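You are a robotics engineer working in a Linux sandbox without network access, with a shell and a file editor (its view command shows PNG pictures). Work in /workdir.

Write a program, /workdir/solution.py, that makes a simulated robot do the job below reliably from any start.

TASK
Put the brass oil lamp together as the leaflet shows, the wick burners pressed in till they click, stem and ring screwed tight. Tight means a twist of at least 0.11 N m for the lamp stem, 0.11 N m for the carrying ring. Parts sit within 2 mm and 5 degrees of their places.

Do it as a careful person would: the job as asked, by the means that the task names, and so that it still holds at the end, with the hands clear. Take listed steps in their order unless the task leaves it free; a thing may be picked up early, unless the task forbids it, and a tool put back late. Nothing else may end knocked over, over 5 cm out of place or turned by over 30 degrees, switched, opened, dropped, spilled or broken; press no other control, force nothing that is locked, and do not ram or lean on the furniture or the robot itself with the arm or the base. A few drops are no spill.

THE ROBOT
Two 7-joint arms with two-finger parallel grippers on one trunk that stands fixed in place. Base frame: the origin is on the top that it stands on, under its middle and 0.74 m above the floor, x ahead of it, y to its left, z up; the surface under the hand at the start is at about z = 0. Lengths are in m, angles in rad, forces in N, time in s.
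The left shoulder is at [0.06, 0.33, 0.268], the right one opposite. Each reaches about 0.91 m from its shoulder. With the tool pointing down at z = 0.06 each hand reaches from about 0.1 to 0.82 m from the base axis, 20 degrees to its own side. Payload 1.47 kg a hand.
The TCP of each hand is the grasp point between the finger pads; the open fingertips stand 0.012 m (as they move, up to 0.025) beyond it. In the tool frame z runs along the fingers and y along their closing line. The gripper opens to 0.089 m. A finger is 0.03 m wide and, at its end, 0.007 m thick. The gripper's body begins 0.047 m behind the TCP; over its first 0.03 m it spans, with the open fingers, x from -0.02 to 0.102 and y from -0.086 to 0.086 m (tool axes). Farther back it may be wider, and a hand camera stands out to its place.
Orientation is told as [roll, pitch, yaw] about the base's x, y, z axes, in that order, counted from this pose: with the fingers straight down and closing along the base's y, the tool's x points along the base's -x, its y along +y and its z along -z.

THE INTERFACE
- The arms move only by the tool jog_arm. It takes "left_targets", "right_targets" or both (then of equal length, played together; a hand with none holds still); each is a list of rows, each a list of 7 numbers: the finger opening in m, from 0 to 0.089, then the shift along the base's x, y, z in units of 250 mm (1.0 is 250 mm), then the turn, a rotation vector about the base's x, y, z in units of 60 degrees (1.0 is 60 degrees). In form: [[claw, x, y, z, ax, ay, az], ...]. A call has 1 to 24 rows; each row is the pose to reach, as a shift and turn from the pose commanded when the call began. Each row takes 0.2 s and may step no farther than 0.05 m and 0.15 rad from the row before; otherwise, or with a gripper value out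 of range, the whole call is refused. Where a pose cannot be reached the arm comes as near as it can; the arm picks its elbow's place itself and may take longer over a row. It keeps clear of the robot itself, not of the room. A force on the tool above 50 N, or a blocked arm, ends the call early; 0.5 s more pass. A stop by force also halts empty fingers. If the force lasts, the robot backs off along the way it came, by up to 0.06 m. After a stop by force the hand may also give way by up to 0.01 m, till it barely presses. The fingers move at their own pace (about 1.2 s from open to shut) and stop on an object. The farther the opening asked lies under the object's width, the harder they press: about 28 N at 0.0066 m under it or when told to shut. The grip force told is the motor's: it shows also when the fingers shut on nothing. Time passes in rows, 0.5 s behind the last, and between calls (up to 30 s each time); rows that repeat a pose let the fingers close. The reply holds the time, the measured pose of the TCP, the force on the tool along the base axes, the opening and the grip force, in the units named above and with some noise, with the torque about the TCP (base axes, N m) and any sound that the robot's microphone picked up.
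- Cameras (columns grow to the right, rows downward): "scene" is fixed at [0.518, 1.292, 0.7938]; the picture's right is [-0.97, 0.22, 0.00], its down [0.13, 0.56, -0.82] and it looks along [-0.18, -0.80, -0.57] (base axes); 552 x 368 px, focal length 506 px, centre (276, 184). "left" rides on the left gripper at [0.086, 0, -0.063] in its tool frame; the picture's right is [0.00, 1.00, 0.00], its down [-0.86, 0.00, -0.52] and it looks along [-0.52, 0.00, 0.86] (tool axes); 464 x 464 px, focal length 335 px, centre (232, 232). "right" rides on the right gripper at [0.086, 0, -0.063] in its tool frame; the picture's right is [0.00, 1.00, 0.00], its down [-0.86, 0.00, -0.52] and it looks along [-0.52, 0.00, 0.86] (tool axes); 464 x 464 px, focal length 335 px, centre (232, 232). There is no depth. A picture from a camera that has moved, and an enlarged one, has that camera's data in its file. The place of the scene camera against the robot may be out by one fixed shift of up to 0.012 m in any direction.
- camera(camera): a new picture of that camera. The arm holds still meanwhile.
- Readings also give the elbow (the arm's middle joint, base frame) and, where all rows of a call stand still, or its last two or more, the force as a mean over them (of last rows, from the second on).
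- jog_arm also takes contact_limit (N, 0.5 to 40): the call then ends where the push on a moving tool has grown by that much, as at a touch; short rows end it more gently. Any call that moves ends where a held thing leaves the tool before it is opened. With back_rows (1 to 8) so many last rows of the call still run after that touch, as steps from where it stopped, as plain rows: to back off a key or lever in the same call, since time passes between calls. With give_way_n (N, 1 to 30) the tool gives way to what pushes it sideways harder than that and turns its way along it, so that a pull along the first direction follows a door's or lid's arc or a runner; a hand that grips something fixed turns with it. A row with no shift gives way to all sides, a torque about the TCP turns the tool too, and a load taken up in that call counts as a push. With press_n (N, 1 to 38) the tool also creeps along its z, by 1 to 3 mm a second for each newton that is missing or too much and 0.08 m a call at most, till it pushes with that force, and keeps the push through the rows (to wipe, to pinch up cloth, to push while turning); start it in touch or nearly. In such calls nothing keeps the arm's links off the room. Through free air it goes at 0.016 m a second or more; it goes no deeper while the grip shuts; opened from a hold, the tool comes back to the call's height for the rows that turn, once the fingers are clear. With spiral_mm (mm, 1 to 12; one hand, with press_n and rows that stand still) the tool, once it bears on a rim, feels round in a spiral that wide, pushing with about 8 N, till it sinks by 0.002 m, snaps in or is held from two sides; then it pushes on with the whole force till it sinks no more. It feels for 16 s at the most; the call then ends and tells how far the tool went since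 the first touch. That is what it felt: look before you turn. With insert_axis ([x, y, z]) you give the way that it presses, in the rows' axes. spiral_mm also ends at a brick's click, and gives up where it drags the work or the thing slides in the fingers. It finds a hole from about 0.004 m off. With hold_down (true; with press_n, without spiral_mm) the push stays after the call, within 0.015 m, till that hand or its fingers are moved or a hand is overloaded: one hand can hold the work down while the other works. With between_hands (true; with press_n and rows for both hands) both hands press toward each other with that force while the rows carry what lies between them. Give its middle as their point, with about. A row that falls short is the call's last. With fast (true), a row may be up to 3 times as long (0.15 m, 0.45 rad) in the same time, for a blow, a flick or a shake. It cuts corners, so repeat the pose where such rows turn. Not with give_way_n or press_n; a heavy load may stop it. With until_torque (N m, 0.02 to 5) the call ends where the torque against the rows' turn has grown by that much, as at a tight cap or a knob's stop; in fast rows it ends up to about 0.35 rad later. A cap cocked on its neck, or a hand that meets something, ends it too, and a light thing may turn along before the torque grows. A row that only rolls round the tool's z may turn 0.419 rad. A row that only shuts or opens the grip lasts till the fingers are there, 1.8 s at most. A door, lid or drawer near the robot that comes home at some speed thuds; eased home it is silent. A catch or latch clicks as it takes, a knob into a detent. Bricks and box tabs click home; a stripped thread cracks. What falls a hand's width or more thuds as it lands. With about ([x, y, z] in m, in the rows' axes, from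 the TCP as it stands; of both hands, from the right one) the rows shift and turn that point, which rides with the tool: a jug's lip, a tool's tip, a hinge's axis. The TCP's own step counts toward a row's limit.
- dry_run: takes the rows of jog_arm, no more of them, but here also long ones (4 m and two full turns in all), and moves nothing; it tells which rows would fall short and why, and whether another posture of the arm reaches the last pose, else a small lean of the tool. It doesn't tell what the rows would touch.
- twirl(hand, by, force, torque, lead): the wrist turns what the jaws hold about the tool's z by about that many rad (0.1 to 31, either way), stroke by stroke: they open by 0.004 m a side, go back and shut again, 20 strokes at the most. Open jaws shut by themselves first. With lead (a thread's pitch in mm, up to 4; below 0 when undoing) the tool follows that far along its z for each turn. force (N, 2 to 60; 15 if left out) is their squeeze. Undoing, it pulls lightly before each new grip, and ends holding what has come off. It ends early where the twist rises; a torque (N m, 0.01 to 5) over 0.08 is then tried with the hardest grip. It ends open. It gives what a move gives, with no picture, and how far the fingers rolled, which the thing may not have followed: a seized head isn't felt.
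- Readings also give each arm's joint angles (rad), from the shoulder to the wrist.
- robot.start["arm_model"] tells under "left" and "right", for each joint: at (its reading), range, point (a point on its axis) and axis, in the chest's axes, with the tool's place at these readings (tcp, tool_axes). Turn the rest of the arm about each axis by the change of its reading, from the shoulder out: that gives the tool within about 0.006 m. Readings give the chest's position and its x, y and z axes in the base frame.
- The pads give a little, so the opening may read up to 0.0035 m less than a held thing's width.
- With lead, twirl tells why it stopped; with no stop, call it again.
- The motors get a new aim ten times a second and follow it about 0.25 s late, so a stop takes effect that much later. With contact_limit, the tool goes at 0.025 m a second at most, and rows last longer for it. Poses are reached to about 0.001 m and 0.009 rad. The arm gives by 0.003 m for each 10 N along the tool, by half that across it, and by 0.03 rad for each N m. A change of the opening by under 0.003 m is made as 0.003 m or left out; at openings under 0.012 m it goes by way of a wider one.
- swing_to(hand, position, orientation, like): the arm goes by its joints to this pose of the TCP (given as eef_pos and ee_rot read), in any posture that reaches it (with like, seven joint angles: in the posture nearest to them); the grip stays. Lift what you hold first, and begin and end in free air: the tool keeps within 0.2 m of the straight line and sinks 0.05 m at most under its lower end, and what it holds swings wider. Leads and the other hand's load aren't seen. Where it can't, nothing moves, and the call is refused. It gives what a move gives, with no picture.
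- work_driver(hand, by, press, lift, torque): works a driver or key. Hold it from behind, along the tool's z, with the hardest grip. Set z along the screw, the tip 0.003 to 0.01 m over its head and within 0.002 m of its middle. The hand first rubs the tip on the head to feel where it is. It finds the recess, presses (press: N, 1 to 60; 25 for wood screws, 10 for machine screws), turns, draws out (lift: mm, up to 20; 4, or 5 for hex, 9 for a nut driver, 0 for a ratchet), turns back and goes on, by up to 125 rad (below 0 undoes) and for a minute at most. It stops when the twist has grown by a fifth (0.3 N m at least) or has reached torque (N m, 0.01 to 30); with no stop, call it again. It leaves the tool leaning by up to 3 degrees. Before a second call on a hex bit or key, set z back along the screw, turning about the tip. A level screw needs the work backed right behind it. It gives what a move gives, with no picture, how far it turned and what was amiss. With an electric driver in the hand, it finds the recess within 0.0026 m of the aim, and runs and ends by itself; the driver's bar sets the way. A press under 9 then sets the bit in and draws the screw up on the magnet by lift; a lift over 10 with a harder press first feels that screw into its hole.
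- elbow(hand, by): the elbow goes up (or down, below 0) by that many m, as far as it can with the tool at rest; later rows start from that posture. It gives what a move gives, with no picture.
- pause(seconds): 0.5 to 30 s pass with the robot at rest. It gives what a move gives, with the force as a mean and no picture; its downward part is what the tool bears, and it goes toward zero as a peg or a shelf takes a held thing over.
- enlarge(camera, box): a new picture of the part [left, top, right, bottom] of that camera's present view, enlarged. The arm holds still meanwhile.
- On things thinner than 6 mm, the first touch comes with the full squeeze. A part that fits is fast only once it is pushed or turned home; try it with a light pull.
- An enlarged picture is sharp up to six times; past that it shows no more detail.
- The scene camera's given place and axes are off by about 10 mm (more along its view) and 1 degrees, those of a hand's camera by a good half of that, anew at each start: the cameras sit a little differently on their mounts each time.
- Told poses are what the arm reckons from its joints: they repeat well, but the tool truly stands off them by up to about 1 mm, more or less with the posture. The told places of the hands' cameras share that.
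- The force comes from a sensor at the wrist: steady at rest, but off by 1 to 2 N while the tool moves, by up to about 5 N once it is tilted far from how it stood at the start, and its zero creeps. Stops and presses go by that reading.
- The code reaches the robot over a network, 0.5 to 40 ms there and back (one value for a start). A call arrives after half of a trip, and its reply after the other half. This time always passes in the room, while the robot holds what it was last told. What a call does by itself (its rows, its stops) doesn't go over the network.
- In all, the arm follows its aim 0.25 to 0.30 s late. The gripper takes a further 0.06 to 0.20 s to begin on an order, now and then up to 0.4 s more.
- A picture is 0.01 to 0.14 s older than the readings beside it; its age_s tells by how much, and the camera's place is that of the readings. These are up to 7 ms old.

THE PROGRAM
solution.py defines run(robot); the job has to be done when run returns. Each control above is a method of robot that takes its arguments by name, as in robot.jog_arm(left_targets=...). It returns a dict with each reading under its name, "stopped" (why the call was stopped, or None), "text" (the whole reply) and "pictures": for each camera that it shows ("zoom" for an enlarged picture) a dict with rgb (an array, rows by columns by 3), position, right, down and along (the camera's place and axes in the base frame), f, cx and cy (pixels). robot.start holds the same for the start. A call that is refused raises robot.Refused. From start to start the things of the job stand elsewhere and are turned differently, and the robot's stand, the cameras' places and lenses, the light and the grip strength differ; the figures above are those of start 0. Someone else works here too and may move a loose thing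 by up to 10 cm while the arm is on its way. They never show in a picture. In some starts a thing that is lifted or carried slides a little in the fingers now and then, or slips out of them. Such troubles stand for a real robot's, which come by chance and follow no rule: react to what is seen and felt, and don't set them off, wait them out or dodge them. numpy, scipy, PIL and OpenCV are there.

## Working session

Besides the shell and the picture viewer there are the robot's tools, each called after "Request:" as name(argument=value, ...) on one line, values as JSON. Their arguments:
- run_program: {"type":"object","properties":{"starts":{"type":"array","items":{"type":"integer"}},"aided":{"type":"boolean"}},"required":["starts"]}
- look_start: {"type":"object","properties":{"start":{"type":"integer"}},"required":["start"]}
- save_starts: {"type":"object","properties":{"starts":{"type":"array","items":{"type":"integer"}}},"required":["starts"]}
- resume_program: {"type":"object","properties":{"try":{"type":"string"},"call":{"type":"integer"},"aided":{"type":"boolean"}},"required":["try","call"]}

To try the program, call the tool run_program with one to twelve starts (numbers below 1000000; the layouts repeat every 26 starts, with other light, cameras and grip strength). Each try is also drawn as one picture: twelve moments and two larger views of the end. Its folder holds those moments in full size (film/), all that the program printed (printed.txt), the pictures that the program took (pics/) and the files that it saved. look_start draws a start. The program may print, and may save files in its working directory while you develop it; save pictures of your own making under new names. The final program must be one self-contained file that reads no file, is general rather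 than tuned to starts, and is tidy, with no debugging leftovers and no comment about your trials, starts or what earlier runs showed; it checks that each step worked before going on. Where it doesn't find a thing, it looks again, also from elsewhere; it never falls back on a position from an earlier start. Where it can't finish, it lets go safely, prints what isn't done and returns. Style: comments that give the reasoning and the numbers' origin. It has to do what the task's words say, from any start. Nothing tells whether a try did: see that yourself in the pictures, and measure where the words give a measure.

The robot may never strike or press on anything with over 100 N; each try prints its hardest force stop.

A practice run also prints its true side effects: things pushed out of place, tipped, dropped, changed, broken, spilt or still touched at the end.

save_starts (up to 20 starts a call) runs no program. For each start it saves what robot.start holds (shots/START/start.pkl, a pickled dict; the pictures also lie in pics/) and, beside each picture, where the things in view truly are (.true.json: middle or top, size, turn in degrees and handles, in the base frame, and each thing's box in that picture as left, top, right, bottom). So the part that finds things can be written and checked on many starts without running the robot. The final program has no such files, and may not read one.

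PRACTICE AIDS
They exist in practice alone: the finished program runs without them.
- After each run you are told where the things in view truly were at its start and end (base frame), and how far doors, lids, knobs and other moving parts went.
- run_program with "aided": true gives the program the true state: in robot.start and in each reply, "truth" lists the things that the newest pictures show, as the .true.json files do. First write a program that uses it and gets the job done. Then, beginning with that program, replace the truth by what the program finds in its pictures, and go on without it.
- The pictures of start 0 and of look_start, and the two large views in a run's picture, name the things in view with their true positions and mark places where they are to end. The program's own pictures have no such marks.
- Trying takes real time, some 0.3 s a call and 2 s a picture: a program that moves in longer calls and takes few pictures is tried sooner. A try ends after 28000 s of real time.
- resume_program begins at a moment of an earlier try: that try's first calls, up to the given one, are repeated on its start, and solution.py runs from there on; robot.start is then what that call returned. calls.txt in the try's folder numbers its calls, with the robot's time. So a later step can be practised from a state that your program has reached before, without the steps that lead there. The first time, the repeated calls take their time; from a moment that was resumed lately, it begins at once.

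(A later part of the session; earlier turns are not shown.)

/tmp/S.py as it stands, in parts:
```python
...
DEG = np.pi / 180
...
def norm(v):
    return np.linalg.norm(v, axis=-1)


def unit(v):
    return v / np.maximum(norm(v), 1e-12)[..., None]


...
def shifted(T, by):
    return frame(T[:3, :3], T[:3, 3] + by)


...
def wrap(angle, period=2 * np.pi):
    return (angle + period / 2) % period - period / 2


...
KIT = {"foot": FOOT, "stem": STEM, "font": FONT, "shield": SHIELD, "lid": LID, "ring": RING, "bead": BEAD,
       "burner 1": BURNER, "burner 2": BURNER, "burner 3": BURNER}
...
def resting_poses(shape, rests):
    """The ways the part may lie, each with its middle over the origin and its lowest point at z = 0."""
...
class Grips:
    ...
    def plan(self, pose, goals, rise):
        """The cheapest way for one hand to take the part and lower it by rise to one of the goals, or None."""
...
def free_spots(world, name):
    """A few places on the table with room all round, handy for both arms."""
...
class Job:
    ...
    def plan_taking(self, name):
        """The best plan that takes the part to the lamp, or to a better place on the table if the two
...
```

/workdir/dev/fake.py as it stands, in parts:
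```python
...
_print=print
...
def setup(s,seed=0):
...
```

Request:
run_program(starts=[104,105,116,120,108,113,126,129])

```text
start 104: the program ran to its end; ended at 1163 s after 770 calls; force stops 0; side effects: none; picture: runs/041_start104/film.png
truly, at the start (base frame, m): lamp foot middle [0.357, 0.227, 0.026], turned -168.0 degrees; glazed bead middle [0.336, 0.41, 0.016], turned -163.0 degrees; oil font middle [0.274, -0.008, 0.023], turned -44.0 degrees; font lid middle [0.602, 0.316, 0.015], turned 62.0 degrees; light shield middle [0.311, 0.548, 0.02], turned 49.0 degrees; lamp stem middle [0.562, 0.407, 0.113], turned -135.0 degrees; wick burner middle [0.174, 0.233, 0.007], turned 62.0 degrees; wick burner middle [0.111, 0.183, 0.007], turned -103.0 degrees; wick burner middle [0.047, 0.116, 0.007], turned -46.0 degrees; carrying ring middle [0.178, 0.291, 0.006], turned -25.0 degrees; leaflet middle [0.597, 0.074, 0.133], turned -129.0 degrees
truly, at the end (base frame, m): lamp foot middle [0.357, 0.227, 0.026], turned -168.0 degrees; glazed bead middle [0.357, 0.227, 0.102], turned 119.0 degrees; oil font middle [0.367, 0.217, 0.143], turned 44.0 degrees; font lid middle [0.358, 0.227, 0.177], turned 57.0 degrees; light shield middle [0.337, 0.479, 0.016], turned -39.0 degrees; lamp stem middle [0.357, 0.227, 0.143], turned -178.0 degrees; wick burner middle [0.395, 0.187, 0.162], turned -104.0 degrees; wick burner middle [0.304, 0.214, 0.162], turned -177.0 degrees; wick burner middle [0.373, 0.279, 0.162], turned 105.0 degrees; carrying ring middle [0.178, 0.291, 0.006], turned -25.0 degrees
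font: the oil font slipped out of the fingers
lid: the font lid slipped out of the fingers
lid: the fingers closed to 6 mm on the font lid
shield: the light shield slipped out of the fingers
shield: there is no way to take the light shield
shield: there is no way to take the light shield
shield: there is no way to take the light shield
shield: there is no way to take the light shield
shield: there is no way to take the light shield
shield: there is no way to take the light shield
shield: there is no way to take the light shield
shield: there is no way to take the light shield
shield: there is no way to take the light shield
Stopped, because there is no way to take the light shield.  Not mounted: shield, ring.

start 105: the program ran to its end; ended at 1345 s after 817 calls; force stops 0; side effects: none; picture: runs/041_start105/film.png
truly, at the start (base frame, m): lamp foot middle [0.17, 0.163, 0.026], turned -2.0 degrees; oil font middle [0.301, -0.076, 0.025], turned -86.0 degrees; light shield middle [0.276, 0.493, 0.025], turned 53.0 degrees; lamp stem middle [0.21, 0.485, 0.113], turned -90.0 degrees; wick burner middle [0.056, 0.072, 0.007], turned 116.0 degrees; wick burner middle [0.148, -0.22, 0.007], turned 121.0 degrees; wick burner middle [0.062, -0.134, 0.007], turned -151.0 degrees; carrying ring middle [0.043, 0.169, 0.006], turned 17.0 degrees; leaflet middle [0.465, 0.278, 0.133], turned -93.0 degrees
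truly, at the end (base frame, m): lamp foot middle [0.169, 0.164, 0.026], turned -4.0 degrees; oil font middle [0.169, 0.15, 0.143], turned 0.0 degrees; font lid middle [0.169, 0.164, 0.177], turned -21.0 degrees; light shield middle [0.159, 0.158, 0.216], turned 120.0 degrees; lamp stem middle [0.169, 0.164, 0.143], turned 161.0 degrees; wick burner middle [0.217, 0.191, 0.162], turned -48.0 degrees; wick burner middle [0.169, 0.109, 0.162], turned -15.0 degrees; wick burner middle [0.122, 0.191, 0.162], turned -106.0 degrees; carrying ring middle [0.169, 0.164, 0.265], turned -135.0 degrees
The lamp is assembled.

start 116: the program ran to its end; ended at 1213 s after 771 calls; force stops 0; side effects: none; picture: runs/041_start116/film.png
truly, at the start (base frame, m): lamp foot middle [0.426, 0.176, 0.026], turned -25.0 degrees; glazed bead middle [0.443, 0.497, 0.016], turned -46.0 degrees; oil font middle [0.1, -0.108, 0.025], turned -50.0 degrees; font lid middle [0.291, 0.32, 0.015], turned 85.0 degrees; light shield middle [0.249, 0.421, 0.02], turned 109.0 degrees; lamp stem middle [0.562, 0.407, 0.113], turned -135.0 degrees; wick burner middle [0.27, 0.149, 0.007], turned 5.0 degrees; wick burner middle [0.356, 0.016, 0.007], turned 162.0 degrees; carrying ring middle [0.154, 0.086, 0.022], turned 27.0 degrees; leaflet middle [0.553, -0.006, 0.133], turned -135.0 degrees
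truly, at the end (base frame, m): lamp foot middle [0.429, 0.176, 0.026], turned -29.0 degrees; glazed bead middle [0.43, 0.176, 0.102], turned -80.0 degrees; oil font middle [0.416, 0.18, 0.143], turned -108.0 degrees; font lid middle [0.43, 0.176, 0.177], turned 36.0 degrees; light shield middle [0.421, 0.169, 0.216], turned 131.0 degrees; lamp stem middle [0.429, 0.176, 0.143], turned -163.0 degrees; wick burner middle [0.441, 0.122, 0.162], turned -166.0 degrees; wick burner middle [0.47, 0.213, 0.162], turned 28.0 degrees; wick burner middle [0.377, 0.193, 0.162], turned 176.0 degrees; carrying ring middle [0.429, 0.176, 0.265], turned -81.0 degrees
The lamp is assembled.

start 120: the program ran to its end; ended at 1191 s after 735 calls; force stops 0; side effects: none; picture: runs/041_start120/film.png
truly, at the start (base frame, m): lamp foot middle [0.19, -0.176, 0.026], turned -141.0 degrees; glazed bead middle [0.181, 0.105, 0.016], turned 47.0 degrees; oil font middle [0.391, -0.408, 0.026], turned 9.0 degrees; font lid middle [0.16, -0.014, 0.015], turned 47.0 degrees; light shield middle [0.37, 0.141, 0.02], turned 94.0 degrees; lamp stem middle [0.31, 0.085, 0.113], turned -90.0 degrees; wick burner middle [0.352, -0.245, 0.007], turned 174.0 degrees; wick burner middle [0.415, -0.315, 0.007], turned 180.0 degrees; carrying ring middle [0.192, -0.397, 0.006], turned 175.0 degrees; leaflet middle [0.576, -0.196, 0.133], turned -91.0 degrees
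truly, at the end (base frame, m): lamp foot middle [0.189, -0.177, 0.026], turned -159.0 degrees; glazed bead middle [0.189, -0.177, 0.102], turned 80.0 degrees; oil font middle [0.177, -0.171, 0.143], turned -113.0 degrees; font lid middle [0.189, -0.177, 0.177], turned 22.0 degrees; light shield middle [0.18, -0.184, 0.216], turned 126.0 degrees; lamp stem middle [0.189, -0.177, 0.143], turned -135.0 degrees; wick burner middle [0.233, -0.144, 0.162], turned 95.0 degrees; wick burner middle [0.139, -0.155, 0.162], turned 68.0 degrees; wick burner middle [0.196, -0.231, 0.162], turned -12.0 degrees; carrying ring middle [0.189, -0.177, 0.265], turned -69.0 degrees
The lamp is assembled.

start 108: the program ran to its end; ended at 1180 s after 751 calls; force stops 0; side effects: none; picture: runs/041_start108/film.png
truly, at the start (base frame, m): lamp foot middle [0.267, 0.295, 0.026], turned 178.0 degrees; glazed bead middle [0.408, 0.179, 0.016], turned 69.0 degrees; oil font middle [0.233, 0.05, 0.041], turned -178.0 degrees; font lid middle [0.432, 0.387, 0.025], turned 135.0 degrees; light shield middle [0.456, 0.58, 0.02], turned -26.0 degrees; lamp stem middle [0.562, 0.407, 0.113], turned -135.0 degrees; leaflet middle [0.566, 0.023, 0.133], turned -139.0 degrees
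truly, at the end (base frame, m): lamp foot middle [0.265, 0.296, 0.026], turned 174.0 degrees; glazed bead middle [0.265, 0.295, 0.102], turned -12.0 degrees; oil font middle [0.276, 0.305, 0.143], turned 134.0 degrees; font lid middle [0.265, 0.296, 0.177], turned 142.0 degrees; light shield middle [0.257, 0.288, 0.216], turned 133.0 degrees; lamp stem middle [0.265, 0.296, 0.143], turned 179.0 degrees; wick burner middle [0.305, 0.334, 0.162], turned -45.0 degrees; wick burner middle [0.279, 0.242, 0.162], turned -124.0 degrees; wick burner middle [0.213, 0.311, 0.162], turned 90.0 degrees; carrying ring middle [0.265, 0.296, 0.265], turned -106.0 degrees
shield: the light shield is no longer where it was
The lamp is assembled.

start 113: the program ran to its end; ended at 1122 s after 719 calls; force stops 0; side effects: none; picture: runs/041_start113/film.png
truly, at the start (base frame, m): lamp foot middle [0.239, 0.251, 0.026], turned 17.0 degrees; glazed bead middle [0.464, 0.408, 0.016], turned -152.0 degrees; oil font middle [0.409, -0.078, 0.025], turned 8.0 degrees; font lid middle [0.223, 0.53, 0.021], turned -126.0 degrees; light shield middle [0.233, 0.571, 0.025], turned -180.0 degrees; lamp stem middle [0.31, 0.485, 0.113], turned -90.0 degrees; wick burner middle [0.186, 0.122, 0.007], turned 132.0 degrees; wick burner middle [0.109, -0.034, 0.007], turned -62.0 degrees; wick burner middle [0.346, -0.212, 0.007], turned 148.0 degrees; carrying ring middle [0.31, 0.09, 0.006], turned -174.0 degrees; leaflet middle [0.597, 0.158, 0.133], turned -92.0 degrees
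truly, at the end (base frame, m): lamp foot middle [0.241, 0.25, 0.026], turned 8.0 degrees; oil font middle [0.228, 0.255, 0.143], turned -109.0 degrees; font lid middle [0.24, 0.251, 0.177], turned -94.0 degrees; light shield middle [0.232, 0.243, 0.216], turned 130.0 degrees; lamp stem middle [0.241, 0.25, 0.143], turned -120.0 degrees; wick burner middle [0.283, 0.286, 0.162], turned -48.0 degrees; wick burner middle [0.189, 0.269, 0.162], turned -122.0 degrees; wick burner middle [0.251, 0.196, 0.162], turned -36.0 degrees; carrying ring middle [0.241, 0.25, 0.265], turned -139.0 degrees
burner 3: the fingers closed to 4 mm on the wick burner
The lamp is assembled.

start 126: the program ran to its end; ended at 1216 s after 784 calls; force stops 0; side effects: none; picture: runs/041_start126/film.png
truly, at the start (base frame, m): lamp foot middle [0.252, 0.297, 0.026], turned 173.0 degrees; glazed bead middle [0.583, 0.314, 0.016], turned -179.0 degrees; oil font middle [0.101, -0.086, 0.025], turned 165.0 degrees; font lid middle [0.419, 0.209, 0.015], turned 23.0 degrees; light shield middle [0.362, 0.39, 0.02], turned -131.0 degrees; lamp stem middle [0.562, 0.407, 0.113], turned -135.0 degrees; wick burner middle [0.366, 0.008, 0.007], turned 144.0 degrees; wick burner middle [-0.019, 0.207, 0.007], turned -169.0 degrees; wick burner middle [0.368, 0.127, 0.007], turned 28.0 degrees; carrying ring middle [0.052, 0.103, 0.006], turned 74.0 degrees; leaflet middle [0.52, -0.058, 0.133], turned -137.0 degrees
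truly, at the end (base frame, m): lamp foot middle [0.256, 0.299, 0.026], turned 165.0 degrees; glazed bead middle [0.256, 0.299, 0.102], turned -91.0 degrees; oil font middle [0.269, 0.303, 0.143], turned 107.0 degrees; font lid middle [0.256, 0.299, 0.177], turned -30.0 degrees; light shield middle [0.258, 0.31, 0.216], turned -15.0 degrees; lamp stem middle [0.256, 0.299, 0.143], turned -159.0 degrees; wick burner middle [0.308, 0.315, 0.162], turned -80.0 degrees; wick burner middle [0.243, 0.246, 0.162], turned -42.0 degrees; wick burner middle [0.216, 0.337, 0.162], turned 43.0 degrees; carrying ring middle [0.256, 0.299, 0.265], turned -165.0 degrees
bead: the fingers closed to 16 mm on the glazed bead
The lamp is assembled.

start 129: the program ran to its end; ended at 1294 s after 826 calls; force stops 0; side effects: none; picture: runs/041_start129/film.png
truly, at the start (base frame, m): lamp foot middle [0.468, 0.186, 0.026], turned 123.0 degrees; glazed bead middle [0.5, 0.414, 0.026], turned -54.0 degrees; oil font middle [0.301, 0.014, 0.025], turned -85.0 degrees; font lid middle [0.327, 0.301, 0.015], turned -143.0 degrees; light shield middle [0.389, 0.431, 0.02], turned -39.0 degrees; lamp stem middle [0.562, 0.407, 0.113], turned -135.0 degrees; wick burner middle [0.019, 0.136, 0.007], turned -89.0 degrees; wick burner middle [0.32, 0.17, 0.007], turned 18.0 degrees; carrying ring middle [0.13, -0.104, 0.006], turned 0.0 degrees; leaflet middle [0.556, -0.028, 0.133], turned -135.0 degrees
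truly, at the end (base frame, m): lamp foot middle [0.468, 0.186, 0.026], turned 123.0 degrees; oil font middle [0.458, 0.177, 0.143], turned -50.0 degrees; font lid middle [0.469, 0.186, 0.177], turned -133.0 degrees; light shield middle [0.47, 0.174, 0.216], turned -170.0 degrees; lamp stem middle [0.468, 0.186, 0.143], turned -152.0 degrees; wick burner middle [0.52, 0.167, 0.162], turned 55.0 degrees; wick burner middle [0.458, 0.24, 0.162], turned 174.0 degrees; wick burner middle [0.426, 0.15, 0.162], turned 114.0 degrees; carrying ring middle [0.468, 0.186, 0.265], turned -6.0 degrees
bead: the glazed bead is no longer where it was
ring: the lamp is not where it was
ring: the lamp is not where it was
The lamp is assembled.
```

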